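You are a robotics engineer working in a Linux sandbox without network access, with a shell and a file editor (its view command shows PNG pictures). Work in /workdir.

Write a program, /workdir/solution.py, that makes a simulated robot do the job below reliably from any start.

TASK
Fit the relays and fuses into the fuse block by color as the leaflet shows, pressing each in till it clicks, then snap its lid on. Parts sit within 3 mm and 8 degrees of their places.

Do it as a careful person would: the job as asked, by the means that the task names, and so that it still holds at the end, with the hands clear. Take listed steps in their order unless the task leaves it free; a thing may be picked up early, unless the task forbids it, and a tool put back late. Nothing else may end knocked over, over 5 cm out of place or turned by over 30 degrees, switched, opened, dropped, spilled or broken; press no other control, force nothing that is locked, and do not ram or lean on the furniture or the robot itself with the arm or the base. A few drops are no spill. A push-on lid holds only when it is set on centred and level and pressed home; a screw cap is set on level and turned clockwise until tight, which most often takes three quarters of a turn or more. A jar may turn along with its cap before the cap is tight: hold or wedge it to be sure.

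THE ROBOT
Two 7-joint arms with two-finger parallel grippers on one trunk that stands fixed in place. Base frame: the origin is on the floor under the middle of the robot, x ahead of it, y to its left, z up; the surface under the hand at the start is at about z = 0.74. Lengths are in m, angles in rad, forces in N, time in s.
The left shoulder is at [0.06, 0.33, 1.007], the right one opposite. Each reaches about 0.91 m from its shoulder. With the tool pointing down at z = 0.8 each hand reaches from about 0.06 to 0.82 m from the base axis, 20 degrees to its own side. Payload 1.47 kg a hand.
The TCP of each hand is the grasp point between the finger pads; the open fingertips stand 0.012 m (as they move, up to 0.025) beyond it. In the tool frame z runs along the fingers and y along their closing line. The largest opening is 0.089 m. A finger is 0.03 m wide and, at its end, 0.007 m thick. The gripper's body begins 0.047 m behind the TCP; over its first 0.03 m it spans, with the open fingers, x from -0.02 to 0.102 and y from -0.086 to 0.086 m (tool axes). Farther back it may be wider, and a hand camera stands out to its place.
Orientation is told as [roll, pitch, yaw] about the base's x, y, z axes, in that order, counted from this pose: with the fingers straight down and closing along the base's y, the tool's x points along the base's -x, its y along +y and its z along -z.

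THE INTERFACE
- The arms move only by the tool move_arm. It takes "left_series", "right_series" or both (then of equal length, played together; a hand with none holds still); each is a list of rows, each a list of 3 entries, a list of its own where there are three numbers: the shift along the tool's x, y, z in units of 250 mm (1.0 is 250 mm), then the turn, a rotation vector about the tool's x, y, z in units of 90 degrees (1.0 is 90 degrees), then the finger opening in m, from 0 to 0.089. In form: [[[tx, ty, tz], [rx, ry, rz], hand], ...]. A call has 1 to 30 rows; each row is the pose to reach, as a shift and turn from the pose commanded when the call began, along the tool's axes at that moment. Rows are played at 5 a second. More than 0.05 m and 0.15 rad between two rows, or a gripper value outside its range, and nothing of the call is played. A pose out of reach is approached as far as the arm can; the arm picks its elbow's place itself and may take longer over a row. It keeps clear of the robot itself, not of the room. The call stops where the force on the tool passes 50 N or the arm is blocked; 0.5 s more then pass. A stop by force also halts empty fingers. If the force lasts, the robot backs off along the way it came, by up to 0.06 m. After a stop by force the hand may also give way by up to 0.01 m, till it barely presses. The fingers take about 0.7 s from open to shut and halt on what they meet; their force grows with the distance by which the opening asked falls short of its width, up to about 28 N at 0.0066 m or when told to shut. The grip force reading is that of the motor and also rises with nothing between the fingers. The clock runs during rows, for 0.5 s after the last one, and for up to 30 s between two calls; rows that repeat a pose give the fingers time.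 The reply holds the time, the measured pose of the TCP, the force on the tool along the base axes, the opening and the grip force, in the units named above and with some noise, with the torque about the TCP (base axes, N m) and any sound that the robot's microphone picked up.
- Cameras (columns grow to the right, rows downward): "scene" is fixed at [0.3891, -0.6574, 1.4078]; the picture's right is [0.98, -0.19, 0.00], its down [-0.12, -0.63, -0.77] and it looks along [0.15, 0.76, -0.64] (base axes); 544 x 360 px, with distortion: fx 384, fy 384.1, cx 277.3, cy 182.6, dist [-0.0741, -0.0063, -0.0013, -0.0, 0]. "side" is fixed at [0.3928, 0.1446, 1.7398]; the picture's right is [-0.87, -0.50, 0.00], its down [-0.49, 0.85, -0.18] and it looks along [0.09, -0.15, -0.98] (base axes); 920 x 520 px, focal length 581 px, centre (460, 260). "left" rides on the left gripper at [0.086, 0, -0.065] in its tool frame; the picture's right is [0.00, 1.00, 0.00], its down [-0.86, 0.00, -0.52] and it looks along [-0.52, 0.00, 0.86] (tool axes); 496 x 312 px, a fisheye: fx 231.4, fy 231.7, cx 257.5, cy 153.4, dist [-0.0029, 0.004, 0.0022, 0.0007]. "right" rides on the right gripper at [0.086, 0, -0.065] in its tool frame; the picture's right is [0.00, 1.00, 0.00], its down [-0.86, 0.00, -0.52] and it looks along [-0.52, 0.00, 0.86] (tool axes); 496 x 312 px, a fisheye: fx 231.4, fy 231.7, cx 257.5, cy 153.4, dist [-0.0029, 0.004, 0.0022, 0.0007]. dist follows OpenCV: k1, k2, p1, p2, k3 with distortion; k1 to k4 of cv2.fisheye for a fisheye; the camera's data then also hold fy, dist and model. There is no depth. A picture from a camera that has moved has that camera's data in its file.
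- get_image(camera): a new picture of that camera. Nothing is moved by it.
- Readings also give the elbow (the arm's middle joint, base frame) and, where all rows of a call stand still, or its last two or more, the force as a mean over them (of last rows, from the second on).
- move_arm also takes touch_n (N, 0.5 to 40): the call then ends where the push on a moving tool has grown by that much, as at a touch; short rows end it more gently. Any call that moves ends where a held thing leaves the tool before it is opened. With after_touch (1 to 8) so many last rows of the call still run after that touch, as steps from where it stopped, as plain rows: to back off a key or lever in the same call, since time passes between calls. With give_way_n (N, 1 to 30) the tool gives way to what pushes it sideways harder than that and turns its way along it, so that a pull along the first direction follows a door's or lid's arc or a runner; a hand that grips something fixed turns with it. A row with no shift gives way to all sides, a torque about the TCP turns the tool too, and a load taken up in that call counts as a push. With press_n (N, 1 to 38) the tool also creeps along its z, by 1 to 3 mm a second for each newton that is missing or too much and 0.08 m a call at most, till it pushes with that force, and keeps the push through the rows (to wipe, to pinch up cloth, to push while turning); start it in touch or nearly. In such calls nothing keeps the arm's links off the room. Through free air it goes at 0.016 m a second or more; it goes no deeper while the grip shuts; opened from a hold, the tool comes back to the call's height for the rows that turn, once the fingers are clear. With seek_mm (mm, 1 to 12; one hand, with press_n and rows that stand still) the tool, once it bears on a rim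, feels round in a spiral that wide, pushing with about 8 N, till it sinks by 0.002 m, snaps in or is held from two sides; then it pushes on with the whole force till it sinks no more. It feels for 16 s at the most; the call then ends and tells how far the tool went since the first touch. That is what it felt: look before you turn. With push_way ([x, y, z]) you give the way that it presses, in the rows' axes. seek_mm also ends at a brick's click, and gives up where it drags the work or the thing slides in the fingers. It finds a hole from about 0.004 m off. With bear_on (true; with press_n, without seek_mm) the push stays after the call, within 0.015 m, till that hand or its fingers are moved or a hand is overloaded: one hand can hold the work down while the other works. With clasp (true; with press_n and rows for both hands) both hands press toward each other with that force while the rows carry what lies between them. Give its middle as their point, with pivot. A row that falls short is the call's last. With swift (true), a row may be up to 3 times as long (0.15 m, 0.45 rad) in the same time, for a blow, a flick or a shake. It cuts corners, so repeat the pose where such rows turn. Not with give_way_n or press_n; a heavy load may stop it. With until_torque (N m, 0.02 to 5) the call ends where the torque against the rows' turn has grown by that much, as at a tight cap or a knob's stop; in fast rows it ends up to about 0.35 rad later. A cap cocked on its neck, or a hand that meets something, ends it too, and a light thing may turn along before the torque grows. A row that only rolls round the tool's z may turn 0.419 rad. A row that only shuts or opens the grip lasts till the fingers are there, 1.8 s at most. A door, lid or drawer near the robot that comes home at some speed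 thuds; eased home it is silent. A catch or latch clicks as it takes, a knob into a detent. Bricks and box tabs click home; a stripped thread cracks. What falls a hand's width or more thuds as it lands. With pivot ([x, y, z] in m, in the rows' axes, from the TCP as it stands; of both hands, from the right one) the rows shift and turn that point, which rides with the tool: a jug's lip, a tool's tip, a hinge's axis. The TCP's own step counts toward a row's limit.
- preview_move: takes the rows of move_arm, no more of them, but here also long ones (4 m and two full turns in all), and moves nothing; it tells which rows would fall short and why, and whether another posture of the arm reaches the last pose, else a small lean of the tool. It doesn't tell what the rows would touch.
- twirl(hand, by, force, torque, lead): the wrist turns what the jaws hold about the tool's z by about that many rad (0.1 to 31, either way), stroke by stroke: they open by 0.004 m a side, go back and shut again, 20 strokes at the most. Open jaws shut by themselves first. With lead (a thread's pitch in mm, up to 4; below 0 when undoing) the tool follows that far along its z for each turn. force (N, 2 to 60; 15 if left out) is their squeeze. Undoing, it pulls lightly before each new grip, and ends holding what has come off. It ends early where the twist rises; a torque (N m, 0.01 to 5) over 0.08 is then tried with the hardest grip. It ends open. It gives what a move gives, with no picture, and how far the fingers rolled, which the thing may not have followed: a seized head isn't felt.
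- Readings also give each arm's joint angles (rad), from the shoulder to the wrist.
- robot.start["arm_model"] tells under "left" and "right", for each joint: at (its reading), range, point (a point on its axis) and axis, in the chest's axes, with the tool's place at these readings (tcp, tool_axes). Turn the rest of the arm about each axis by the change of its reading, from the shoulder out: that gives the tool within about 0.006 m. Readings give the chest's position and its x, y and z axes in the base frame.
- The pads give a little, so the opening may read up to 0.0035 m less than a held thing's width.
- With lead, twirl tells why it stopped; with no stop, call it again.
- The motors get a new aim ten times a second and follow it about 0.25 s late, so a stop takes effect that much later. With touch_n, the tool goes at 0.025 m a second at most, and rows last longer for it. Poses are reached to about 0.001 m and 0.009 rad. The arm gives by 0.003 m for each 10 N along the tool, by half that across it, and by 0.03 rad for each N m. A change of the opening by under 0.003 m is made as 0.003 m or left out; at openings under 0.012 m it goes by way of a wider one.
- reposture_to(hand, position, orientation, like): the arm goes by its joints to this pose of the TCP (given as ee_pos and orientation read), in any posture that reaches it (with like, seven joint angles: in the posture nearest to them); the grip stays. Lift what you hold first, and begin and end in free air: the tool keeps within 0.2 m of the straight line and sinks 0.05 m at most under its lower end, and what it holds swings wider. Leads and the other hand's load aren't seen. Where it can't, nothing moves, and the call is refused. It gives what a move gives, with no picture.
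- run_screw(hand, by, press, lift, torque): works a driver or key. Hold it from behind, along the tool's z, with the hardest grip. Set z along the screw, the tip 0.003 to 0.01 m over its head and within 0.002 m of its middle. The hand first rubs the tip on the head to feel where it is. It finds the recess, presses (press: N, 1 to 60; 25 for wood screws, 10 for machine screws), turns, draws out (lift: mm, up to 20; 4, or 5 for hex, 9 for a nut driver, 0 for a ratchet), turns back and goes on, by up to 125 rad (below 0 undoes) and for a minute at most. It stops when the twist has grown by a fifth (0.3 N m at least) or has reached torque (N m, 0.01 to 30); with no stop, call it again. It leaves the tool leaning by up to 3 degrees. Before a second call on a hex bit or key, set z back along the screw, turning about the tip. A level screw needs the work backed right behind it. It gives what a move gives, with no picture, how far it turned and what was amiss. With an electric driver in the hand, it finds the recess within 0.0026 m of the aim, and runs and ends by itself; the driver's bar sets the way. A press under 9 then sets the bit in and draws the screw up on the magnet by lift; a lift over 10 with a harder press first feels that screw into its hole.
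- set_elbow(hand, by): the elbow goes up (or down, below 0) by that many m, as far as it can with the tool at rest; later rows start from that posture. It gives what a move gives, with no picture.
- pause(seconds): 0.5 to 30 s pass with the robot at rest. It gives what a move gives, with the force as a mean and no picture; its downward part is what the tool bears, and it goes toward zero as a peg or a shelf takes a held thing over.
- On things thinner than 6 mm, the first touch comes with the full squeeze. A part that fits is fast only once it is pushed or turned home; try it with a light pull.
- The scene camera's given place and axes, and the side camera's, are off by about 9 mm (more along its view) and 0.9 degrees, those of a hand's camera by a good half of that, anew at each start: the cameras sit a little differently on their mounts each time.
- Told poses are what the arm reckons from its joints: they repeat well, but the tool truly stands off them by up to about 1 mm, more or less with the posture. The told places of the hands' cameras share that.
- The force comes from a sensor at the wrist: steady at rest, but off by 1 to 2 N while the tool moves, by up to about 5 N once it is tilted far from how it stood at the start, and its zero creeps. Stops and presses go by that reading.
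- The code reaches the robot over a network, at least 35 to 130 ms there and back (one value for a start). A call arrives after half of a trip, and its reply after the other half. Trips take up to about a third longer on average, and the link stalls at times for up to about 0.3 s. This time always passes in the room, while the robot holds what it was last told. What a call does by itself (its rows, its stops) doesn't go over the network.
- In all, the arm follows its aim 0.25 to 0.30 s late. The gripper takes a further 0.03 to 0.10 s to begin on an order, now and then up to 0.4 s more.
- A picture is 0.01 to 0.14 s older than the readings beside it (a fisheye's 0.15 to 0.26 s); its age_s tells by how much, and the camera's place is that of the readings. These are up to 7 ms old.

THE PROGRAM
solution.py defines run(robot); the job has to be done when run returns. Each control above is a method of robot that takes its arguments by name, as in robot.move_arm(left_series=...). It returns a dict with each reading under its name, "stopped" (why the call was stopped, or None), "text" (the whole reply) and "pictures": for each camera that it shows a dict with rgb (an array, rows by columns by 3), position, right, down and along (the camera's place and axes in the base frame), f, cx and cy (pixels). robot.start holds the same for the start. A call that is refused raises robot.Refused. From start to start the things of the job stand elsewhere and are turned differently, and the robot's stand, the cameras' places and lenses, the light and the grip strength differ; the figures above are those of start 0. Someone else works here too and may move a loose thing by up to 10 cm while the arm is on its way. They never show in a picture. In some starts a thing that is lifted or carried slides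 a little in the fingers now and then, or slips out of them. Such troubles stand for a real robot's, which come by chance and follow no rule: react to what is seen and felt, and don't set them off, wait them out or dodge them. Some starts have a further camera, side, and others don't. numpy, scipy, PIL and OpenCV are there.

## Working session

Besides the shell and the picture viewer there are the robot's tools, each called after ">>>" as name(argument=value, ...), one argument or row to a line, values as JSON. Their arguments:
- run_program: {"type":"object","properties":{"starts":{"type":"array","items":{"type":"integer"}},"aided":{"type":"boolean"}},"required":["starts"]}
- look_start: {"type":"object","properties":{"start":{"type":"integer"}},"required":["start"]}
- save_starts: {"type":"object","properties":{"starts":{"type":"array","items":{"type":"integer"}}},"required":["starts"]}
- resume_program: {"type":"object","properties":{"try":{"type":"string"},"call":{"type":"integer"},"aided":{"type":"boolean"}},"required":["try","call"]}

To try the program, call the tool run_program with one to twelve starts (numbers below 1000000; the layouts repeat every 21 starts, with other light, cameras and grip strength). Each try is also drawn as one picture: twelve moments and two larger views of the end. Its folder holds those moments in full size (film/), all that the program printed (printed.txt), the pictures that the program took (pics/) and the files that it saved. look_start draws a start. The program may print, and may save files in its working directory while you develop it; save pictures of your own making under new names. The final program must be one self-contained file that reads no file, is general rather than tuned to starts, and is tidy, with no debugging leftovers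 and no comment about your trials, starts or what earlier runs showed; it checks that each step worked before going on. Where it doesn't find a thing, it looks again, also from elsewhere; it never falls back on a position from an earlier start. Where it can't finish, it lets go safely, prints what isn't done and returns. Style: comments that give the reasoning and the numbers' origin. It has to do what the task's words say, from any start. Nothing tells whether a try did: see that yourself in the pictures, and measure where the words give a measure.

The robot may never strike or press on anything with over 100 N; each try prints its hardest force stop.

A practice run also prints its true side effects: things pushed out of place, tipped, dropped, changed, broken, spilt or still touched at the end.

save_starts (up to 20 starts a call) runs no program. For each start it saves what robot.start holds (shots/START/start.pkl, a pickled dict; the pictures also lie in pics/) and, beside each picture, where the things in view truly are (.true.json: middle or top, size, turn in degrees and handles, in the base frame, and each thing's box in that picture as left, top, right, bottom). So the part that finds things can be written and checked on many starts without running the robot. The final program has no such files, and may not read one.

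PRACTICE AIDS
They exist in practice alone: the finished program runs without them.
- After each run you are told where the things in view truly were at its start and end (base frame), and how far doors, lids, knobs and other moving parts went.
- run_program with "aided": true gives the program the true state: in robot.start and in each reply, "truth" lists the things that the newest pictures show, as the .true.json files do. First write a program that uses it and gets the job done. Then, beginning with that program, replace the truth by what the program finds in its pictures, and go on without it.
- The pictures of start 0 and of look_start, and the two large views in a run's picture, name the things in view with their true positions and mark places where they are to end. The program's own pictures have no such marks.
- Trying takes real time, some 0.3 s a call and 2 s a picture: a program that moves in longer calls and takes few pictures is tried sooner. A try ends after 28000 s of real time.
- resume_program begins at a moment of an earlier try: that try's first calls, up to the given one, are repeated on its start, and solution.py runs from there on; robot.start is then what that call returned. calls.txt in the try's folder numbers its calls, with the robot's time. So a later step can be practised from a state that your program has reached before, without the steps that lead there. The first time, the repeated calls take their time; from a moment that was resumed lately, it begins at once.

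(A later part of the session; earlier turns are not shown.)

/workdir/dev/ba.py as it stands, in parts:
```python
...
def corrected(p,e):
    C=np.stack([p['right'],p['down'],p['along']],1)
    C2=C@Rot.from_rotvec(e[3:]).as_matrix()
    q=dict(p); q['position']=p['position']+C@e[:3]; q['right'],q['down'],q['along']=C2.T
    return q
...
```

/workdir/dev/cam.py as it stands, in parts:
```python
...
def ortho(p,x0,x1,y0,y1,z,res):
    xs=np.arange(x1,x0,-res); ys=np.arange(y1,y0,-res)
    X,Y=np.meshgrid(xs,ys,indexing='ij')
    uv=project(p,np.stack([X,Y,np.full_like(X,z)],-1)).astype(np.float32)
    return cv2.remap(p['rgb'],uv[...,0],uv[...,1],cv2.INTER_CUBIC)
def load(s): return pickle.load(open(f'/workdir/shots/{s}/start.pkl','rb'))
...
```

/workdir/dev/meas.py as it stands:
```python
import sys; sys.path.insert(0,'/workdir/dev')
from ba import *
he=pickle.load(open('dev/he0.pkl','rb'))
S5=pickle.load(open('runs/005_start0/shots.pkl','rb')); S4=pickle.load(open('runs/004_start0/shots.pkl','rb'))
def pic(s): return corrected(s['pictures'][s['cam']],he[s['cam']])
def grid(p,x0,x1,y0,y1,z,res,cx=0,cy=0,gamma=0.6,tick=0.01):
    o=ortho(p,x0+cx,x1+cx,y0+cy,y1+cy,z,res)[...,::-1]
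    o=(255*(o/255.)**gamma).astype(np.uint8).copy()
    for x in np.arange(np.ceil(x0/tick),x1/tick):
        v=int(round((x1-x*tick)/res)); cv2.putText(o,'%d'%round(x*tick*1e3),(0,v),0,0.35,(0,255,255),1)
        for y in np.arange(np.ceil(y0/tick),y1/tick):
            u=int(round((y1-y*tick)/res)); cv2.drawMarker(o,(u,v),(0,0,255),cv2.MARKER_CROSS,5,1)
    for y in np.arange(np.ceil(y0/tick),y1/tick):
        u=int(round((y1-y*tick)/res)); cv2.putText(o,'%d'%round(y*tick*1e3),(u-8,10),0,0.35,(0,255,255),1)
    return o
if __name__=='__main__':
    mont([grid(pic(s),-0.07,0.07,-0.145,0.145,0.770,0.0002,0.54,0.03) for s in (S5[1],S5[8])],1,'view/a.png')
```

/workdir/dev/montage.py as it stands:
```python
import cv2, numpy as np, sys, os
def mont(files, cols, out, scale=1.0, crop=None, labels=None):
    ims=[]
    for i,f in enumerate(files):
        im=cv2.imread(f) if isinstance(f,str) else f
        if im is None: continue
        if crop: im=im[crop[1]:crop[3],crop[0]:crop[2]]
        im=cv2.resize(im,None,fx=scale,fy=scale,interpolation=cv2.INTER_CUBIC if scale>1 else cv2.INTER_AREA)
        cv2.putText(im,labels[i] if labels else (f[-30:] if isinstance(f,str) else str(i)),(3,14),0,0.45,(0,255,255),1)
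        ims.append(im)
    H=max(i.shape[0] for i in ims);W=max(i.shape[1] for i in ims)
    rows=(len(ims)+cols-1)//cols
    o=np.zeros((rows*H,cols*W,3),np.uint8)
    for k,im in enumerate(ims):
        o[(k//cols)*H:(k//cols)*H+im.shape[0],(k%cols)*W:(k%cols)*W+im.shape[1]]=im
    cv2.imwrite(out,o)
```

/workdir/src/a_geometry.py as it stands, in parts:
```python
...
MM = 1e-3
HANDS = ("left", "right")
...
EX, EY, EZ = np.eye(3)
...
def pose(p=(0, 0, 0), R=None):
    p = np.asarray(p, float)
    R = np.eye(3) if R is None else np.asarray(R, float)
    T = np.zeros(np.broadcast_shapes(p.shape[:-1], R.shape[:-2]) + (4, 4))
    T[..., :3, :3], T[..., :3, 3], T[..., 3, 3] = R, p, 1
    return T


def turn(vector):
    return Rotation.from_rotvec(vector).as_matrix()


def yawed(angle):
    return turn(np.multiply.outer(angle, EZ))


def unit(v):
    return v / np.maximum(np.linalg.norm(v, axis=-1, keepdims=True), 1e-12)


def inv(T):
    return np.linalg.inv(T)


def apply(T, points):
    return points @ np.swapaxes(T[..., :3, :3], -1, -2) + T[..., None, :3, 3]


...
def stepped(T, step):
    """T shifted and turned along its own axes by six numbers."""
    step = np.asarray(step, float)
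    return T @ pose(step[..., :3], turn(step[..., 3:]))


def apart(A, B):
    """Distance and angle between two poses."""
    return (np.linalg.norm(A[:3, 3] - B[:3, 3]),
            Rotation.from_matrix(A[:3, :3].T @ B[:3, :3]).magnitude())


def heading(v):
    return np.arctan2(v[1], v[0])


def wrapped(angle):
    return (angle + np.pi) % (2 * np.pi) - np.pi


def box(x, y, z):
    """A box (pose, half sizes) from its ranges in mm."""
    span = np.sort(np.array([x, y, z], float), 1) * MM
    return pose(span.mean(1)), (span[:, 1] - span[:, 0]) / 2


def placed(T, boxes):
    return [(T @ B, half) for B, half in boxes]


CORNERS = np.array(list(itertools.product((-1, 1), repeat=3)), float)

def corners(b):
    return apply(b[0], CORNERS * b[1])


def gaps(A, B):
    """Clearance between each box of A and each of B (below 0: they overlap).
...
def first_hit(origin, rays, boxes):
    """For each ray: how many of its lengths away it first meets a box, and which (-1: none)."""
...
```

```bash
cd /workdir; head -22 runs/010_start0/printed.txt | cut -c1-900
```

```text
{'stopped': None, 'text': 'every row is in reach', 'every row is in reach': ''} 0.13
{'stopped': None, 'text': 'left hand would fall short: row 6, 7 (row 6: the arm is stretched; short by 0.005 m and 0.0 rad; no clear posture reaches the last pose from here; it does with the tool turned by [0.0, -0.262, 0.0] rad about the base axes)', 'left hand would fall short': 'row 6, 7 (row 6: the arm is stretched; short by 0.005 m and 0.0 rad; no clear posture reaches the last pose from here; it does with the tool turned by [0.0, -0.262, 0.0] rad about the base axes)'} 0.35
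{'stopped': None, 'text': 'left hand would fall short: row 8 (row 8: joint 7 at its end (1 is at the shoulder); short by 0.002 m and 0.262 rad; another posture of the arm reaches the last pose)', 'left hand would fall short': 'row 8 (row 8: joint 7 at its end (1 is at the shoulder); short by 0.002 m and 0.262 rad; another posture of the arm reaches the last pose)'} 0.23
{'stopped': None, 'text': 'left hand would fall short: row 4, 5 (row 4: joint 7 at its end (1 is at the shoulder); short by 0.0 m and 0.768 rad; another posture of the arm reaches the last pose)', 'left hand would fall short': 'row 4, 5 (row 4: joint 7 at its end (1 is at the shoulder); short by 0.0 m and 0.768 rad; another posture of the arm reaches the last pose)'} 0.56
{'stopped': None, 'text': "left hand would fall short: row 4, 5 (row 4: the arm would meet the robot's body; short by 0.038 m and 0.0 rad; no clear posture reaches the last pose from here)", 'left hand would fall short': "row 4, 5 (row 4: the arm would meet the robot's body; short by 0.038 m and 0.0 rad; no clear posture reaches the last pose from here)"} 0.35
{'stopped': None, 'text': "right hand would fall short: row 4, 5 (row 4: the arm would meet the robot's body; short by 0.039 m and 0.0 rad; no clear posture reaches the last pose from here)", 'right hand would fall short': "row 4, 5 (row 4: the arm would meet the robot's body; short by 0.039 m and 0.0 rad; no clear posture reaches the last pose from here)"} 0.37
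park left [0.2799, 0.4003, 1.0503] [0.021, -0.901, -0.208, 2.487, -0.157, 1.545, -1.679] [-0.1369, 0.345, 1.229] [2.967, -6.283] 8.8 None
park right [0.2796, -0.4001, 1.0499] [0.597, -1.077, -0.503, 2.459, -0.44, 1.688, -1.281] [-0.1211, -0.4841, 1.1871] [6.283, -2.967] 17.4 None
(0, 0.38, 0.0, 0) left [0.3796, 0.0005, 0.8593] [2.197, -0.653, -1.59, 2.635, 0.337, 0.091, -3.009] [0.207, 0.4439, 1.2391] [1.222, -6.283] 32.7 None
   back left [0.3793, 0.1498, 0.9302] [1.318, -0.415, -0.754, 2.447, -0.319, 1.033, -2.365] [0.074, 0.4202, 1.2911] [1.222, -5.76] 39.7 None
(0, 0.38, 0.0, 180) left [0.3803, 0.0005, 0.8594] [1.161, 0.017, -0.536, 2.508, 1.454, 0.623, -0.632] [0.1049, 0.295, 1.2988] [2.443, -3.665] 63.2 None
   back left [0.3798, 0.15, 0.9299] [0.836, -0.318, -0.307, 2.461, -0.115, 0.986, 0.607] [0.0421, 0.3728, 1.3009] [4.363, -2.618] 67.8 None
(0, 0.38, 0.0, 270) left [0.3801, -0.0007, 0.8605] [0.922, 0.014, -0.295, 2.506, 1.443, 0.62, 0.958] [0.1048, 0.2958, 1.299] [4.014, -2.094] 83.1 None
   back left [0.3792, 0.1497, 0.9303] [0.656, -0.311, -0.136, 2.466, -0.045, 0.979, 2.121] [0.0329, 0.3598, 1.302] [5.934, -1.047] 90.0 None
(0, 0.32, -0.05, 0) left [0.3202, -0.0495, 0.8601] [2.389, -0.642, -1.63, 2.723, 0.044, -0.129, -2.618] [0.2262, 0.4131, 1.2399] [1.571, -6.283] 122.2 None
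   back left [0.3802, 0.1502, 0.9302] [1.386, -0.454, -0.813, 2.452, -0.377, 1.037, -2.32] [0.0797, 0.4308, 1.2859] [1.222, -5.76] 129.3 None
(0, 0.32, -0.05, 180) left [0.3204, -0.05, 0.8602] [1.452, -0.017, -0.581, 2.541, 1.627, 0.469, -0.604] [0.0929, 0.295, 1.3011] [2.443, -3.665] 150.7 None
   back left [0.3801, 0.1505, 0.9302] [0.887, -0.325, -0.358, 2.461, -0.131, 0.988, 0.614] [0.0449, 0.378, 1.3] [4.363, -2.618] 157.9 None
(0, 0.32, -0.05, 270) left [0.3199, -0.0505, 0.8605] [1.201, -0.016, -0.328, 2.541, 1.63, 0.475, 0.958] [0.0918, 0.2942, 1.3009] [4.014, -2.094] 173.4 None
   back left [0.3799, 0.1503, 0.9301] [0.677, -0.307, -0.155, 2.463, -0.058, 0.981, 2.126] [0.035, 0.3609, 1.302] [5.934, -1.047] 182.2 None
(20, 0.38, 0.0, 0) left [0.3806, -0.0008, 0.8597] [2.232, -0.831, -1.717, 2.463, 0.052, 0.438, -2.635] [0.2369, 0.473, 1.1991] [1.222, -6.283] 214.3 None
   back left [0.3806, 0.1498, 0.9299] [1.454, -0.473, -0.869, 2.442, -0.415, 1.058, -2.279] [0.088, 0.4368, 1.283] [1.222, -5.76] 221.4 None
```

```bash
cd /workdir; cat > src/b_things.py <<'E'


# ---------------------------------------------------------------- the things
# Sizes are in mm and were measured on the kit. Where things stand is always looked up.

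class Shape:
    """A fuse or relay. Its frame: x across the width, y through the thickness, z from the
    blades to the head, with the origin where the blades leave the body."""

    def __init__(self, width, thickness, length, blade_x, blade_y, blade_width):
        self.size = np.array([width, thickness, length]) * MM
        self.body = box((-width / 2, width / 2), (-thickness / 2, thickness / 2), (0, length))
        self.blades = [box((x - blade_width / 2, x + blade_width / 2), (y - 0.5, y + 0.5), (-12, 0))
                       for x in (-blade_x, blade_x) for y in sorted({-blade_y, blade_y})]
        self.boxes = [self.body] + self.blades
        self.hull = box((-width / 2, width / 2), (-thickness / 2, thickness / 2), (-12, length))


BLADE = 12 * MM
FUSE = Shape(29, 9, 22, 8.3, 0, 8)
BIG_RELAY = Shape(28, 28, 25, 6.2, 5.6, 6.3)
SMALL_RELAY = Shape(23, 16, 25, 5, 4, 4.8)

# Shape and red, green, blue of each part's plastic in white light.
KINDS = {
    "black": (BIG_RELAY, (28, 28, 30)), "grey": (BIG_RELAY, (135, 135, 138)),
    "teal": (SMALL_RELAY, (40, 160, 160)), "purple": (SMALL_RELAY, (130, 70, 180)),
    "red": (FUSE, (205, 40, 40)), "yellow": (FUSE, (230, 200, 40)), "blue": (FUSE, (45, 100, 210)),
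    "green": (FUSE, (50, 165, 75)), "brown": (FUSE, (125, 75, 45)), "orange": (FUSE, (240, 125, 35)),
    "white": (FUSE, (235, 235, 230)),
}

# The leaflet's steps 2 to 5: colour and socket (x, y) in the block's frame. That frame lies in
# the middle of the top face, with x from the fuse row to the relay row.
STEPS = (
    (("grey", 25, 36), ("black", 25, 82), ("black", 25, -10)),
    (("teal", 25, -88), ("purple", 25, -52)),
    (("green", -29, 0), ("blue", -29, 28), ("yellow", -29, 56), ("red", -29, 84)),
    (("white", -29, -84), ("orange", -29, -56), ("brown", -29, -28)),
)
SOCKETS = [socket for step in STEPS for socket in step]

BLOCK_HEIGHT = 30 * MM
COLLAR_HEIGHT, COLLAR_PLAY, COLLAR_WALL = 5.0, 0.5, 2.0
BLOCK_BODY = box((-55, 55), (-115, 115), (-30, 0))
BLOCK_BOXES = [BLOCK_BODY,
               box((-59, 59), (-119, 119), (-9, -6)),         # the ledge that takes the lid
               box((-11, 11), (-137, 137), (-30, -24)),       # bolted tabs
               box((55, 77), (83, 110), (-30, -13)),          # cables
               box((-47, 42), (-99, 99), (0, COLLAR_HEIGHT))]  # all collars
STRIP_BOXES = [box((-135, 135), (-22.5, 22.5), (0, 17))]
LID_BODY, LID_HANDLE = box((-58, 58), (-118, 118), (0, 37)), box((-6, 6), (-32.5, 32.5), (37, 55))
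LID_BOXES = [LID_BODY, LID_HANDLE]


def fingertip(gap):
    """How far the tips stand beyond the TCP: they swing on links as the jaws close."""
    return np.interp(gap / MM, (0, 15, 29, 45, 60, 89), (25, 25.5, 25, 23.7, 21.2, 12.3)) * MM


def finger_boxes(gap):
    g, t = gap / MM / 2, fingertip(gap) / MM
    return [box((-x, x), (s * g, s * (g + y)), (t - back, t - front))
            for s in (-1, 1)
            for x, y, front, back in ((15, 6.5, 0, 40), (11, 13.5, 10, 45), (18, 18, 40, 55))]


def hand_boxes(gap):
    """The gripper in its tool frame: fingers, links, body, wrist, side box and camera."""
    links = np.interp(gap / MM, (0, 40, 89), (55, 74, 88))
    return finger_boxes(gap) + [
        box((-12, 12), (-links, links), (-90, fingertip(gap) / MM - 54)),
        box((-38, 38), (-56, 56), (-130, -47)), box((-50, 50), (-50, 50), (-290, -130)),
        box((-58, -30), (-20, 20), (-123, -83)), box((30, 115), (-16, 16), (-125, -62))]
E
cat > src/c_arms.py <<'E'


# ---------------------------------------------------------------- the arms

class Trouble(Exception):
    """A step did not work out; whoever called it looks again and tries anew."""


DOWN = np.diag([-1.0, 1.0, -1.0])       # the tool's axes at orientation 0
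SHOULDER = {hand: np.array([0.06, 0.33 * SIDE[hand], 1.007]) for hand in HANDS}
OPEN = 0.089


def pointing(yaw, lean=(0, 0, 0)):
    """Tool axes: fingers down, turned by yaw, then leant by a rotation vector."""
    return turn(lean) @ yawed(yaw) @ DOWN


def stretch(hand, T):
    """Distance from shoulder to wrist. By the arm model the wrist lies 0.247 m behind the TCP
    and 0.076 m off the tool's axis, and the stretched arm spans 0.649 m."""
    axis = T[..., :3, 2]
    to_shoulder = SHOULDER[hand] - (T[..., :3, 3] - 0.247 * axis)
    along = (to_shoulder * axis).sum(-1)
    across = np.linalg.norm(to_shoulder - along[..., None] * axis, axis=-1)
    return np.hypot(along, across - 0.076)


def in_reach(hand, T, margin=0.012):
    """Neither stretched out nor folded against the trunk."""
    span = stretch(hand, T)
    return (span < 0.649 - margin) & (span > 0.125) & (T[..., 0, 3] > 0.2)


def posture(hand, T, near=np.radians(165)):
    """A pose as seven numbers: place, lean, and roll counted from 'camera towards the shoulder'.

    The last joint reads about 170 degrees less than this roll, so that rolls from -15 to 345
    degrees can be had; going from one to another within them never meets the joint's stop.
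    """
    axis = np.cross(-EZ, T[..., :3, 2])
    lean = unit(axis) * np.arccos(np.clip(-T[..., 2, 2], -1, 1))[..., None]
    upright = turn(-lean) @ T[..., :3, :3] @ DOWN
    out = T[..., :3, 3] - 0.247 * T[..., :3, 2] - SHOULDER[hand]
    roll = SIDE[hand] * (np.arctan2(upright[..., 1, 0], upright[..., 0, 0])
                         - np.arctan2(out[..., 1], out[..., 0]))
    return np.concatenate([T[..., :3, 3], lean, (near + wrapped(roll - near))[..., None]], -1)


def from_posture(hand, q):
    out = q[..., :3] + 0.247 * turn(q[..., 3:6])[..., 2] - SHOULDER[hand]
    return pose(q[..., :3], pointing(SIDE[hand] * q[..., 6] + np.arctan2(out[..., 1], out[..., 0]),
                                     q[..., 3:6]))


def eased(points, step, angle):
    """Postures along a polyline, starting and ending gently."""
    points = np.array(points)
    d = np.diff(points, axis=0)
    length = np.maximum(np.linalg.norm(d[:, :3], axis=1) / step, np.linalg.norm(d[:, 3:], axis=1) / angle)
    marks = np.r_[0, np.cumsum(length + 1e-9)]
    n = int(np.ceil(marks[-1])) + 2
    pace = np.cumsum(np.minimum(np.minimum(np.arange(1, n + 1), np.arange(n, 0, -1)) / 3, 1))
    return np.stack([np.interp(pace / pace[-1] * marks[-1], marks, c) for c in points.T], -1)


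class Arms:
    """Moves the hands by poses in the base frame and keeps the newest readings."""

    def __init__(self, robot):
        self.robot, self.reading = robot, robot.start
        self.opening = {hand: min(OPEN, robot.start[hand + "_finger_gap"]) for hand in HANDS}
        self.load = {hand: [] for hand in HANDS}    # boxes of what a hand holds, in its frame
        self.clicks = 0

    def tool(self, hand):
        R = Rotation.from_euler("xyz", self.reading[hand + "_orientation"]).as_matrix()
        return pose(self.reading[hand + "_ee_pos"], R @ DOWN)

    def gap(self, hand):
        return max(0.0, self.reading[hand + "_finger_gap"])

    def force(self, hand):
        return np.array(self.reading[hand + "_wrist_force"])

    def posture(self, hand):
        return posture(hand, self.tool(hand), self.reading[hand + "_joint angles"][6] + np.radians(170))

    def boxes(self, hand):
        return hand_boxes(self.gap(hand)) + self.load[hand]

    def rows(self, hand, poses):
        """Rows for move_arm; the rotation vectors run on past half a turn without a jump."""
        rows, before = [], np.zeros(3)
        for T in inv(self.tool(hand)) @ np.array(poses):
            w = Rotation.from_matrix(T[:3, :3]).as_rotvec()
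            before = min((w, w - 2 * np.pi * unit(w)), key=lambda v: np.linalg.norm(v - before))
            rows.append([(T[:3, 3] / 0.25).tolist(), (before / (np.pi / 2)).tolist(),
                         float(self.opening[hand])])
        return rows

    def play(self, hand, poses, **options):
        """Goes through the poses, a row each. Returns why it was stopped, or None."""
        for first in range(0, len(poses), 20):
            rows = self.rows(hand, poses[first:first + 20])
            self.reading = self.robot.move_arm(**{hand + "_series": rows}, **options)
            self.clicks += len(re.findall(r"snap|click", "".join(
                line for line in self.reading["text"].splitlines() if line.startswith("heard"))))
            if self.reading["stopped"]:
                return self.reading["stopped"]
        return None

    def rest(self, hand, rows=2):
        """Stands still; the force is then read as a mean."""
        self.play(hand, [self.tool(hand)] * rows)

    def jaws(self, hand, opening):
        self.opening[hand] = float(np.clip(opening, 0, OPEN))
        self.rest(hand)

    def straight(self, hand, T, step=0.012, **options):
        start = self.posture(hand)
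        path = eased([start, posture(hand, T, start[6])], step, 0.08)
        return self.play(hand, from_posture(hand, path), **options)

    def settle(self, hand, T):
        """Takes up what is left after a move: the arm stops up to a millimetre off."""
        for _ in range(3):
            off, twist = apart(self.tool(hand), T)
            if off < 0.4 * MM and twist < 0.005:
                return
            if off > 0.015 or twist > 0.1:
                raise Trouble(f"the {hand} hand fell short")
            self.play(hand, [T, T])

    def route(self, hand, T, obstacles):
        """Poses that lead to T clear of the obstacles and of the other hand, or None.

        The straight way is tried first, then ever higher ones that draw back towards the shoulder.
        """
        obstacles = obstacles + placed(self.tool(OTHER[hand]), self.boxes(OTHER[hand]))
        start, end = self.posture(hand), posture(hand, T)
        for rise, draw in ((0, 0), (0.04, 0), (0.04, 0.05), (0.09, 0.05), (0.09, 0.12), (0.16, 0.2)):
            points = [start, start.copy(), end.copy(), end]
            for q in points[1:3] if rise else ():
                q[:2] += draw * unit(SHOULDER[hand][:2] - q[:2])
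                q[2] = max(start[2], end[2]) + rise
            path = from_posture(hand, eased(points, 0.04, 0.12))
            check = from_posture(hand, np.vstack([start, eased(points, 0.012, 0.08)]))
            room = gaps(placed(check, self.boxes(hand)), obstacles).min(1)
            needed = np.minimum(0.015, np.minimum(room[0], room[-1]) - 1 * MM)
            if (room >= needed).all() and room[-1].min() > 0 and in_reach(hand, path, 0.002).all():
                return path
        return None

    def go(self, hand, T, obstacles):
        path = self.route(hand, T, obstacles)
        if path is None:
            raise Trouble(f"no clear way for the {hand} hand")
        stopped = self.play(hand, path)
        if stopped:
            raise Trouble(f"the {hand} hand was stopped on its way: {stopped}")
        if apart(self.tool(hand), T)[0] > 0.015:
            raise Trouble(f"the {hand} hand fell short")
E
python - <<'E'
import sys; sys.path.insert(0,'/workdir/dev')
from cam import *
s=load(0); p=s['pictures']['left']; print({k:(v if k!='rgb' else v.shape) for k,v in p.items()})
E
grep -n "fingertip\|links" src/b_things.py | head -3; cat dev/meas2.py | head -30
```

```text
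{'position': array([0.3484, 0.2366, 1.0648]), 'right': array([-0.0021,  1.    ,  0.0011]), 'down': array([0.8546, 0.0012, 0.5192]), 'along': array([ 0.5192,  0.002 , -0.8546]), 'f': 231.4, 'cx': 257.5, 'cy': 153.4, 'fy': 231.7, 'dist': array([-0.0029,  0.004 ,  0.0022,  0.0007]), 'model': 'fisheye', 'age_s': 0.22, 'rgb': (312, 496, 3)}
56:def fingertip(gap):
57:    """How far the tips stand beyond the TCP: they swing on links as the jaws close."""
62:    g, t = gap / MM / 2, fingertip(gap) / MM
import sys; sys.path.insert(0,'/workdir/dev')
from meas import *
S9=pickle.load(open('runs/009_start0/shots.pkl','rb'))
R0=np.diag([-1.,1,-1])
def toolpose(s,h): return np.array(s['state'][h+'_ee_pos']),Rot.from_euler('xyz',s['state'][h+'_orientation']).as_matrix()@R0
def plane(p,o,a,b,ar,br,res,tick=0.01,gamma=0.55):
    A,B=np.meshgrid(np.arange(*ar,res),np.arange(*br,res))
    uv=project(p,o+A[...,None]*a+B[...,None]*b).astype(np.float32)
    im=cv2.remap(p['rgb'],uv[...,0],uv[...,1],cv2.INTER_CUBIC)[...,::-1]
    im=(255*(im/255.)**gamma).astype(np.uint8).copy()
    for i in np.arange(np.ceil(ar[0]/tick),ar[1]/tick):
        u=int(round((i*tick-ar[0])/res)); cv2.putText(im,'%d'%round(i*tick*1e3),(u-8,24),0,0.33,(0,255,255),1)
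        for j in np.arange(np.ceil(br[0]/tick),br[1]/tick):
            v=int(round((j*tick-br[0])/res)); cv2.drawMarker(im,(u,v),(0,0,255),cv2.MARKER_CROSS,4,1); cv2.putText(im,'%d'%round(j*tick*1e3),(0,v+3),0,0.33,(0,255,255),1)
    return im
if __name__=='__main__':
    ims=[]
    for k in range(3):
        o,R=toolpose(S9[k],'left'); ims.append(plane(pic(S9[k]),o+R[:,0]*0.0,R[:,1],R[:,2],(-.1,.1),(-.11,.04),0.00025))
    o,R=toolpose(S9[3],'left'); print(S9[3]['state']['left_orientation']); ims.append(plane(pic(S9[3]),o,R[:,0],R[:,2],(-.1,.12),(-.16,.04),0.00033))
    mont(ims,2,'view/a.png')
    mont([cv2.resize((255*(s['pictures'][s['cam']]['rgb'][...,::-1]/255.)**.6).astype(np.uint8),None,fx=1.7,fy=1.7,interpolation=cv2.INTER_CUBIC) for s in S9[4:]],2,'view/b.png')
```

```bash
cd /workdir; wc -l src/*; cat > dev/t1.py <<'E'
import sys; sys.path.insert(0,'dev')
from cam import *; from montage import *; from ba import corrected
he=pickle.load(open('dev/he0.pkl','rb'))
S=pickle.load(open('runs/005_start0/shots.pkl','rb'))
V=[corrected(s['pictures'][s['cam']],he[s['cam']]) for s in S if s['tag']=='cal']
ims=[]
for k in(1,8):
    o=ortho(V[k],0.47,0.61,-0.10,0.16,0.770,0.00016)
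    ims.append((255*(o[...,::-1]/255.)**.7).astype(np.uint8))
mont(ims,1,'view/a.png')
E
python dev/t1.py
```

```text
  124 src/a_geometry.py
   74 src/b_things.py
  164 src/c_arms.py
  362 total
```

View /workdir/view/a.png

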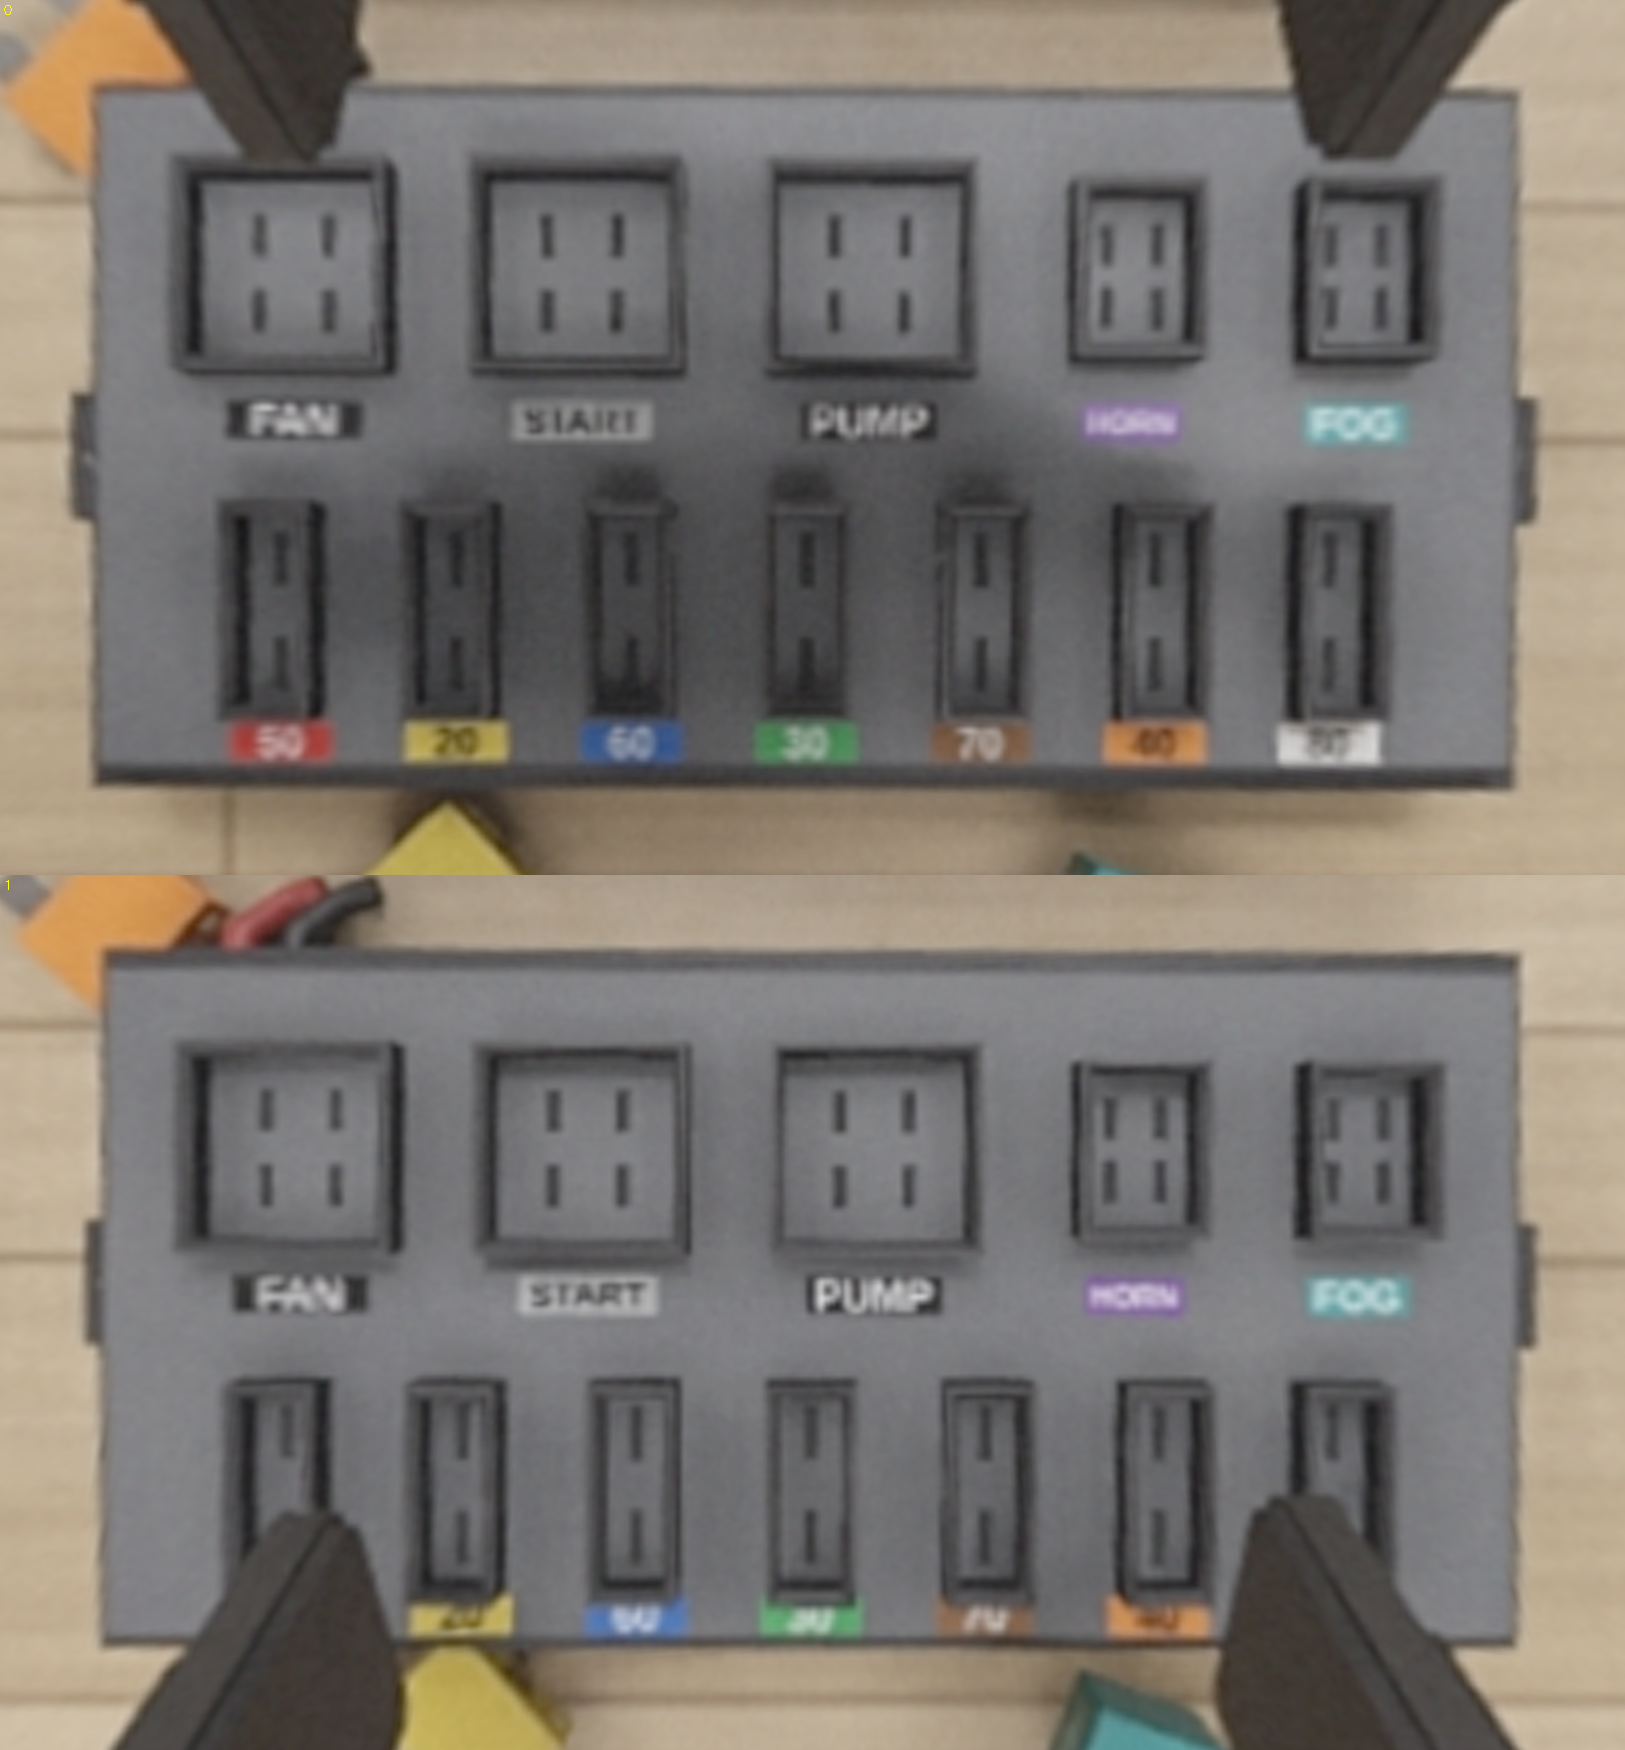

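```bash
cd /workdir; cat > src/d_cameras.py <<'E'


# ---------------------------------------------------------------- the hand cameras

def told_pose(picture):
    return pose(picture["position"], np.stack([picture[k] for k in ("right", "down", "along")], 1))


def blurred(image, sigma):
    return cv2.GaussianBlur(image, (0, 0), sigma)


def lookup(image, pixels):
    """Interpolates an image at any array of pixel positions; outside it gives 0."""
    flat = pixels.reshape(-1, 2).astype(np.float32)
    n = len(flat)
    flat = np.vstack([flat, np.zeros((-n % 1024, 2), np.float32)]).reshape(-1, 1024, 2)
    values = cv2.remap(image, flat, None, cv2.INTER_LINEAR)
    return values.reshape((-1,) + image.shape[2:])[:n].reshape(pixels.shape[:-1] + image.shape[2:])


class Eye:
    """A hand's fisheye camera: its lens, its told mount and the error found in that mount."""

    def __init__(self, picture, tool):
        self.focal = np.array([picture["f"], picture["fy"]])
        self.centre = np.array([picture["cx"], picture["cy"]])
        self.dist = np.r_[picture["dist"][::-1], 1]
        self.told_mount = inv(tool) @ told_pose(picture)
        self.error = np.zeros(6)
        rows, columns = picture["rgb"].shape[:2]
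        offset = np.stack(np.meshgrid(np.arange(columns), np.arange(rows)), -1) - self.centre
        angles = np.linspace(0, 1.5, 300)
        angle = np.interp(np.linalg.norm(offset / self.focal, axis=-1), angles * self.bent(angles), angles)
        self.rays = np.dstack([unit(offset / self.focal) * np.sin(angle)[..., None], np.cos(angle)])
        # The lens lights a circle about as wide as the picture.
        self.lit = np.linalg.norm(offset, axis=-1) < 0.485 * columns

    @property
    def mount(self):
        return stepped(self.told_mount, self.error)

    def bent(self, angle):
        return np.polyval(self.dist, angle * angle)

    def project(self, points):
        off_axis = np.hypot(points[..., 0], points[..., 1]) + 1e-9
        angle = np.arctan2(off_axis, points[..., 2])
        return points[..., :2] * (angle * self.bent(angle) / off_axis)[..., None] * self.focal + self.centre


class View:
    """A picture, with where it was taken from and which of its pixels the fingers leave free."""

    def __init__(self, eye, picture, gap):
        self.eye, self.gap, self.told = eye, gap, told_pose(picture)
        self.rgb = picture["rgb"].astype(np.float32)
        mount = eye.mount
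        fingers = first_hit(mount[:3, 3], eye.rays[::2, ::2] @ mount[:3, :3].T,
                            grown(hand_boxes(gap)[:7], 3 * MM))[1] >= 0
        self.free = eye.lit & (self.full_size(fingers) == 0)

    @property
    def pose(self):
        return stepped(self.told, self.eye.error)

    @property
    def tool(self):
        return self.told @ inv(self.eye.told_mount)

    def full_size(self, half):
        return half.repeat(2, 0).repeat(2, 1)[:self.rgb.shape[0], :self.rgb.shape[1]]

    def project(self, points):
        T = self.pose
        return self.eye.project((points - T[:3, 3]) @ T[:3, :3])

    def rectified(self, image, T, xs, ys):
        """The image laid on the plane z = 0 of T, with rows along xs and columns along ys."""
        grid = np.stack(np.meshgrid(xs, ys, 0.0, indexing="ij"), -1)[:, :, 0]
        return lookup(image.astype(np.float32), self.project(apply(T, grid)))
E
python - <<'E'
import re
p='/workdir/src/a_geometry.py'; s=open(p).read()
s=s.replace('''CORNERS = np''','''def grown(boxes, by):
    return [(B, half + by) for B, half in boxes]


CORNERS = np''')
open(p,'w').write(s)
E
cat > src/e_block.py <<'E'


# ---------------------------------------------------------------- finding the block
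# The block's top is compared with a drawing of it. Its sockets also serve to calibrate the cameras.

FACES = ((0, 1, 3, 2), (4, 5, 7, 6), (0, 1, 5, 4), (2, 3, 7, 6), (0, 2, 6, 4), (1, 3, 7, 5))
NORMALS = np.array([-EX, EX, -EY, EY, -EZ, EZ])


def seat(socket):
    """A seated part's pose in the block's frame."""
    return pose([socket[1] * MM, socket[2] * MM, 0])


def draw_block(eye, xs, ys, seated=()):
    """The block as it appears on the plane of its top from the point eye (block frame)."""
    fine = 3
    canvas = np.full((len(xs) * fine, len(ys) * fine, 3), (190, 160, 120), np.uint8)
    flat = [(box((-59, 59), (-119, 119), (-9, -6)), (45, 45, 47)), (BLOCK_BODY, (50, 50, 52)),
            (box((-53.5, 53.5), (-113.5, 113.5), (0, 0)), (80, 80, 84))]
    raised = []
    for socket in SOCKETS:
        shape, colour = KINDS[socket[0]]
        S, (a, b, _) = seat(socket), shape.size / MM / 2 + COLLAR_PLAY
        label = {FUSE: ((-25, -18), (-8.2, 8.2)), BIG_RELAY: ((-27, -21), (-10.7, 10.7)),
                 SMALL_RELAY: ((-27, -21), (-7.8, 7.8))}[shape]
        flat.append((placed(S, [box(*label, (0, 0))])[0], colour))
        flat += [((S @ pose(B[:3, 3] * (1, 1, 0)), (half + 0.4 * MM) * (1, 1, 0)), (28, 28, 28))
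                 for B, half in shape.blades]
        A, B, height = a + COLLAR_WALL, b + COLLAR_WALL, (0, COLLAR_HEIGHT)
        for s in (-1, 1):
            raised += [(wall, (58, 58, 60)) for wall in placed(S, [
                box((s * a, s * A), (-B, B), height), box((-a, a), (s * b, s * B), height)])]
        if socket in seated:
            raised.append((placed(S, [shape.body])[0], colour))
    raised.sort(key=lambda item: -np.linalg.norm(item[0][0][:3, 3] - eye))
    for b, colour in flat + raised:
        points = corners(b)
        on_plane = (eye + (points - eye) * eye[2] / (eye[2] - points[:, 2:]))[:, :2]
        pixels = ((on_plane - (xs[0], ys[0])) / (xs[1] - xs[0]) + 0.5) * fine - 0.5
        for face, normal in zip(FACES, NORMALS):
            if normal @ (eye - points[face[0]]) > 0 and (normal[2] or b[1][2]):
                shade = 1.0 if normal[2] else 0.45      # the light comes from above
                cv2.fillConvexPoly(canvas, np.round(pixels[list(face), ::-1] * 16).astype(np.int32),
                                   [c * shade for c in colour], shift=4)
    return cv2.resize(canvas, (len(ys), len(xs)), interpolation=cv2.INTER_AREA).astype(np.float32)


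def pattern(rgb, fine, coarse):
    """Local contrast in brightness and two colour differences, whatever the light."""
    r, g, b = np.moveaxis(np.log(blurred(rgb, fine) + 8), -1, 0)
    channels = np.dstack([(r + g + b) / 3, r - g, b - (r + g) / 2])
    return np.tanh((channels - blurred(channels, coarse)) / 0.4)


def search_block(view, height):
    """Tries every place and turn of the block in one view. Returns (likeness, pose)."""
    step = 2 * MM
    xs, ys = np.arange(-27, 28) * step, np.arange(-56, 57) * step
    template = pattern(draw_block(10 * EZ, xs, ys), 0.8, 3)
    T = view.pose
    centre = T[:3, 3] + T[:3, 2] * (height - T[2, 3]) / min(T[2, 2], -0.5)
    centre[2] = height
    wide = np.arange(-200, 201) * step
    seen = pattern(view.rectified(view.rgb, pose(centre), wide, wide), 0.5, 3)
    seen *= (view.rectified(view.free, pose(centre), wide, wide) > 0.5)[..., None]
    seen += np.random.default_rng(0).normal(0, 0.02, seen.shape).astype(np.float32)
    best = (-1.0, None)
    for angle in np.arange(0, 360, 3):
        turned = cv2.warpAffine(seen, cv2.getRotationMatrix2D((200, 200), -float(angle), 1), (401, 401),
                                borderMode=cv2.BORDER_REFLECT)
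        _, likeness, _, (j, i) = cv2.minMaxLoc(cv2.matchTemplate(turned, template, cv2.TM_CCOEFF_NORMED))
        if likeness > best[0]:
            best = (likeness, pose(centre, yawed(np.radians(angle))) @ pose([wide[i + 27], wide[j + 56], 0]))
    return best


def peak(scores):
    """The highest score and its offset from the middle, refined by parabolas; None at the rim."""
    i, j = np.unravel_index(scores.argmax(), scores.shape)
    if min(i, j) == 0 or i == scores.shape[0] - 1 or j == scores.shape[1] - 1:
        return None
    fine = [(a - c) / (2 * (a - 2 * b + c) - 1e-9) for a, b, c in (scores[i - 1:i + 2, j], scores[i, j - 1:j + 2])]
    return scores[i, j], np.array([i, j]) + fine - (np.array(scores.shape) - 1) / 2


def socket_marks(view, block, reach, seated=()):
    """Where the empty sockets show in a view: their points in the block's frame, and pixels."""
    step = 0.5 * MM
    xs, ys = np.arange(-150, 151) * step, np.arange(-260, 261) * step
    eye = apply(inv(block), view.pose[None, :3, 3])[0]
    blur = np.linalg.norm(eye) / view.eye.focal[0] / step       # a pixel's size on the block
    seen = pattern(view.rectified(view.rgb, block, xs, ys), 0.7, 8)
    drawn = pattern(draw_block(eye, xs, ys, seated), blur, 8)
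    free = view.rectified(view.free, block, xs, ys) > 0.5
    points, found, m = [], [], int(reach / step)
    for socket in SOCKETS:
        point, half = seat(socket)[:3, 3], KINDS[socket[0]][0].size / 2
        i0, i1 = np.searchsorted(xs, (point[0] - 25 * MM, point[0] + half[0] + 5 * MM))
        j0, j1 = np.searchsorted(ys, (point[1] - half[1] - 7 * MM, point[1] + half[1] + 7 * MM))
        steep = unit(eye - point)[2] > 0.6
        if socket not in seated and steep and free[i0:i1, j0:j1].all():
            match = peak(cv2.matchTemplate(seen[i0 - m:i1 + m, j0 - m:j1 + m], drawn[i0:i1, j0:j1],
                                           cv2.TM_CCOEFF_NORMED))
            if match and match[0] > 0.4:
                points.append(point)
                found.append(point + np.r_[match[1] * step, 0])
    return np.reshape(points, (-1, 3)), view.project(apply(block, np.reshape(found, (-1, 3))))


def fit_block(views, block, calibrate=False, seated=()):
    """Refines the block's place, and with calibrate also the camera's mount, from its sockets.

    Returns the pose, the number of sockets seen and their median misfit in pixels.
    """
    eye = views[0].eye
    # Spreads to expect: the task's figures for the mount, a loose tie for the block.
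    spread = np.r_[0.02, 0.02, 0.01 if calibrate else 0.001, 0.1, [0.006] * 3, [0.01] * 3][:10 if calibrate else 4]
    for reach in (10 * MM, 4 * MM, 2 * MM) if calibrate else (6 * MM, 2 * MM):
        marks = [socket_marks(view, block, reach, seated) for view in views]
        count = sum(len(points) for points, _ in marks)
        if count < 3:
            return block, count, np.inf

        def misfit(x):
            if calibrate:
                eye.error = x[4:]
            T = stepped(block, [*x[:3], 0, 0, x[3]])
            return np.concatenate([(view.project(apply(T, points)) - pixels).ravel()
                                   for view, (points, pixels) in zip(views, marks)] + [0.3 * x / spread])

        start = np.r_[0, 0, 0, 0, eye.error][:len(spread)]
        x = least_squares(misfit, start, x_scale=spread, loss="soft_l1", f_scale=0.5).x
        residual = misfit(x)[:2 * count].reshape(-1, 2)
        block = stepped(block, [*x[:3], 0, 0, x[3]])
    return block, count, np.median(np.linalg.norm(residual, axis=1))
E
cat > dev/lib.py <<'E'
import sys,glob,time,pickle,json,os
sys.path.insert(0,'/workdir/dev')
from cam import load,truth
from montage import mont
for _f in sorted(glob.glob('/workdir/src/[a-y]_*.py')):
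    exec(compile(open(_f).read(),_f,'exec'),globals())
np.set_printoptions(precision=4,suppress=True,linewidth=160)
def toolof(st,h): return pose(st[h+'_ee_pos'],Rotation.from_euler('xyz',st[h+'_orientation']).as_matrix()@DOWN)
def bgr(x): return np.clip(x[...,::-1],0,255).astype(np.uint8).copy()
E
cat > dev/t1.py <<'E'
from lib import *
he=pickle.load(open('dev/he0.pkl','rb'))
S=pickle.load(open('runs/005_start0/shots.pkl','rb')); st=load(0)
ims=[]
for h in HANDS:
    eye=Eye(st['pictures'][h],toolof(st,h))
    t=time.time(); v=View(eye,st['pictures'][h],0.089); print(time.time()-t)
    t=time.time(); sc,B=search_block(v,0.77); print(sc,B[:3,3],np.degrees(heading(B[:,0])),time.time()-t)
    V=[View(eye,s['pictures'][h],s['state'][h+'_finger_gap']) for s in S if s['tag']=='cal' and s['cam']==h]
    t=time.time(); B,n,r=fit_block(V,B,True); print(B[:3,3],np.degrees(heading(B[:,0])),n,r,eye.error*1e3,he[h]*1e3,time.time()-t)
    for v in V:
        b,n,r=fit_block([v],B); print(n,round(r,2),(b[:3,3]-B[:3,3])*1e3,round(np.degrees(heading(b[:,0])),2))
    xs, ys = np.arange(-150, 151) * .0005, np.arange(-260, 261) * .0005
    for v in V[0],V[8]:
        ims+=[bgr(v.rectified(v.rgb*(.5+.5*v.free[...,None]),B,xs,ys)),bgr(draw_block(apply(inv(B),v.pose[None,:3,3])[0],xs,ys))]
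mont(ims,2,'view/a.png',1.4)
E
python dev/t1.py
```

```text
0.024971485137939453
0.28885895013809204 [0.5375 0.0173 0.77  ] 0.0 1.6989774703979492
[0.5405 0.0303 0.7705] 0.38775493612479034 147 0.25966129079439004 [ 2.709   3.0575 12.7003 -7.1908  6.3639  0.9599] [ 3.3347  3.3666 12.4163 -5.3447  2.9428  7.4214] 2.707078456878662
12 0.12 [-0.0481  0.0672  0.5908] 0.41
9 0.13 [ 0.0782  0.179  -0.1261] 0.37
5 0.12 [-0.1205 -0.1702 -0.0343] 0.53
11 0.17 [-0.0587 -0.0183 -0.119 ] 0.4
12 0.21 [ 0.0071 -0.0084  0.0002] 0.3
12 0.19 [ 0.0873 -0.2231  0.3083] 0.37
11 0.16 [ 0.0304 -0.0143  0.123 ] 0.36
10 0.14 [-0.0137  0.1589  0.1196] 0.46
8 0.47 [-0.3642 -0.0658 -0.5195] 0.55
11 0.15 [-0.239  -0.1718 -0.2572] 0.43
12 0.26 [-0.1897  0.0115 -0.2667] 0.46
11 0.13 [ 0.106  -0.0888 -0.2115] 0.44
12 0.18 [ 0.0469 -0.0467  0.0574] 0.29
12 0.1 [-0.0007  0.1012  0.187 ] 0.38
0.023215532302856445
0.4103878140449524 [0.5431 0.033  0.77  ] 0.0 1.7398357391357422
[0.5411 0.0304 0.77  ] 0.09830809009997285 148 0.266135258622368 [ 2.4614 -1.1073  3.4456  0.4133 -4.3783 -1.4581] [ 3.0235 -0.4058  4.5813  4.3521 -7.3783  3.029 ] 2.3659579753875732
12 0.12 [ 0.012  -0.298   0.0601] -0.02
9 0.13 [0.0845 0.5672 0.3664] 0.1
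5 0.1 [ 0.1345 -0.3853  0.1692] -0.04
11 0.2 [-0.0998 -0.1509 -0.254 ] 0.02
12 0.18 [-0.2205 -0.0726 -0.6737] 0.14
12 0.15 [-0.082   0.058   0.1061] 0.11
11 0.09 [-0.0497 -0.1509 -0.2271] 0.14
10 0.11 [0.0677 0.0067 0.0988] 0.23
8 0.26 [-0.0557 -0.1331  0.1053] 0.16
11 0.18 [ 0.3057 -0.2964  0.3725] 0.18
12 0.3 [ 0.0062 -0.0488  0.3176] 0.08
11 0.09 [-0.2945 -0.0991 -0.3765] 0.18
12 0.08 [ 0.0797 -0.0312 -0.2297] 0.1
12 0.08 [0.0942 0.1747 0.3581] -0.01
```

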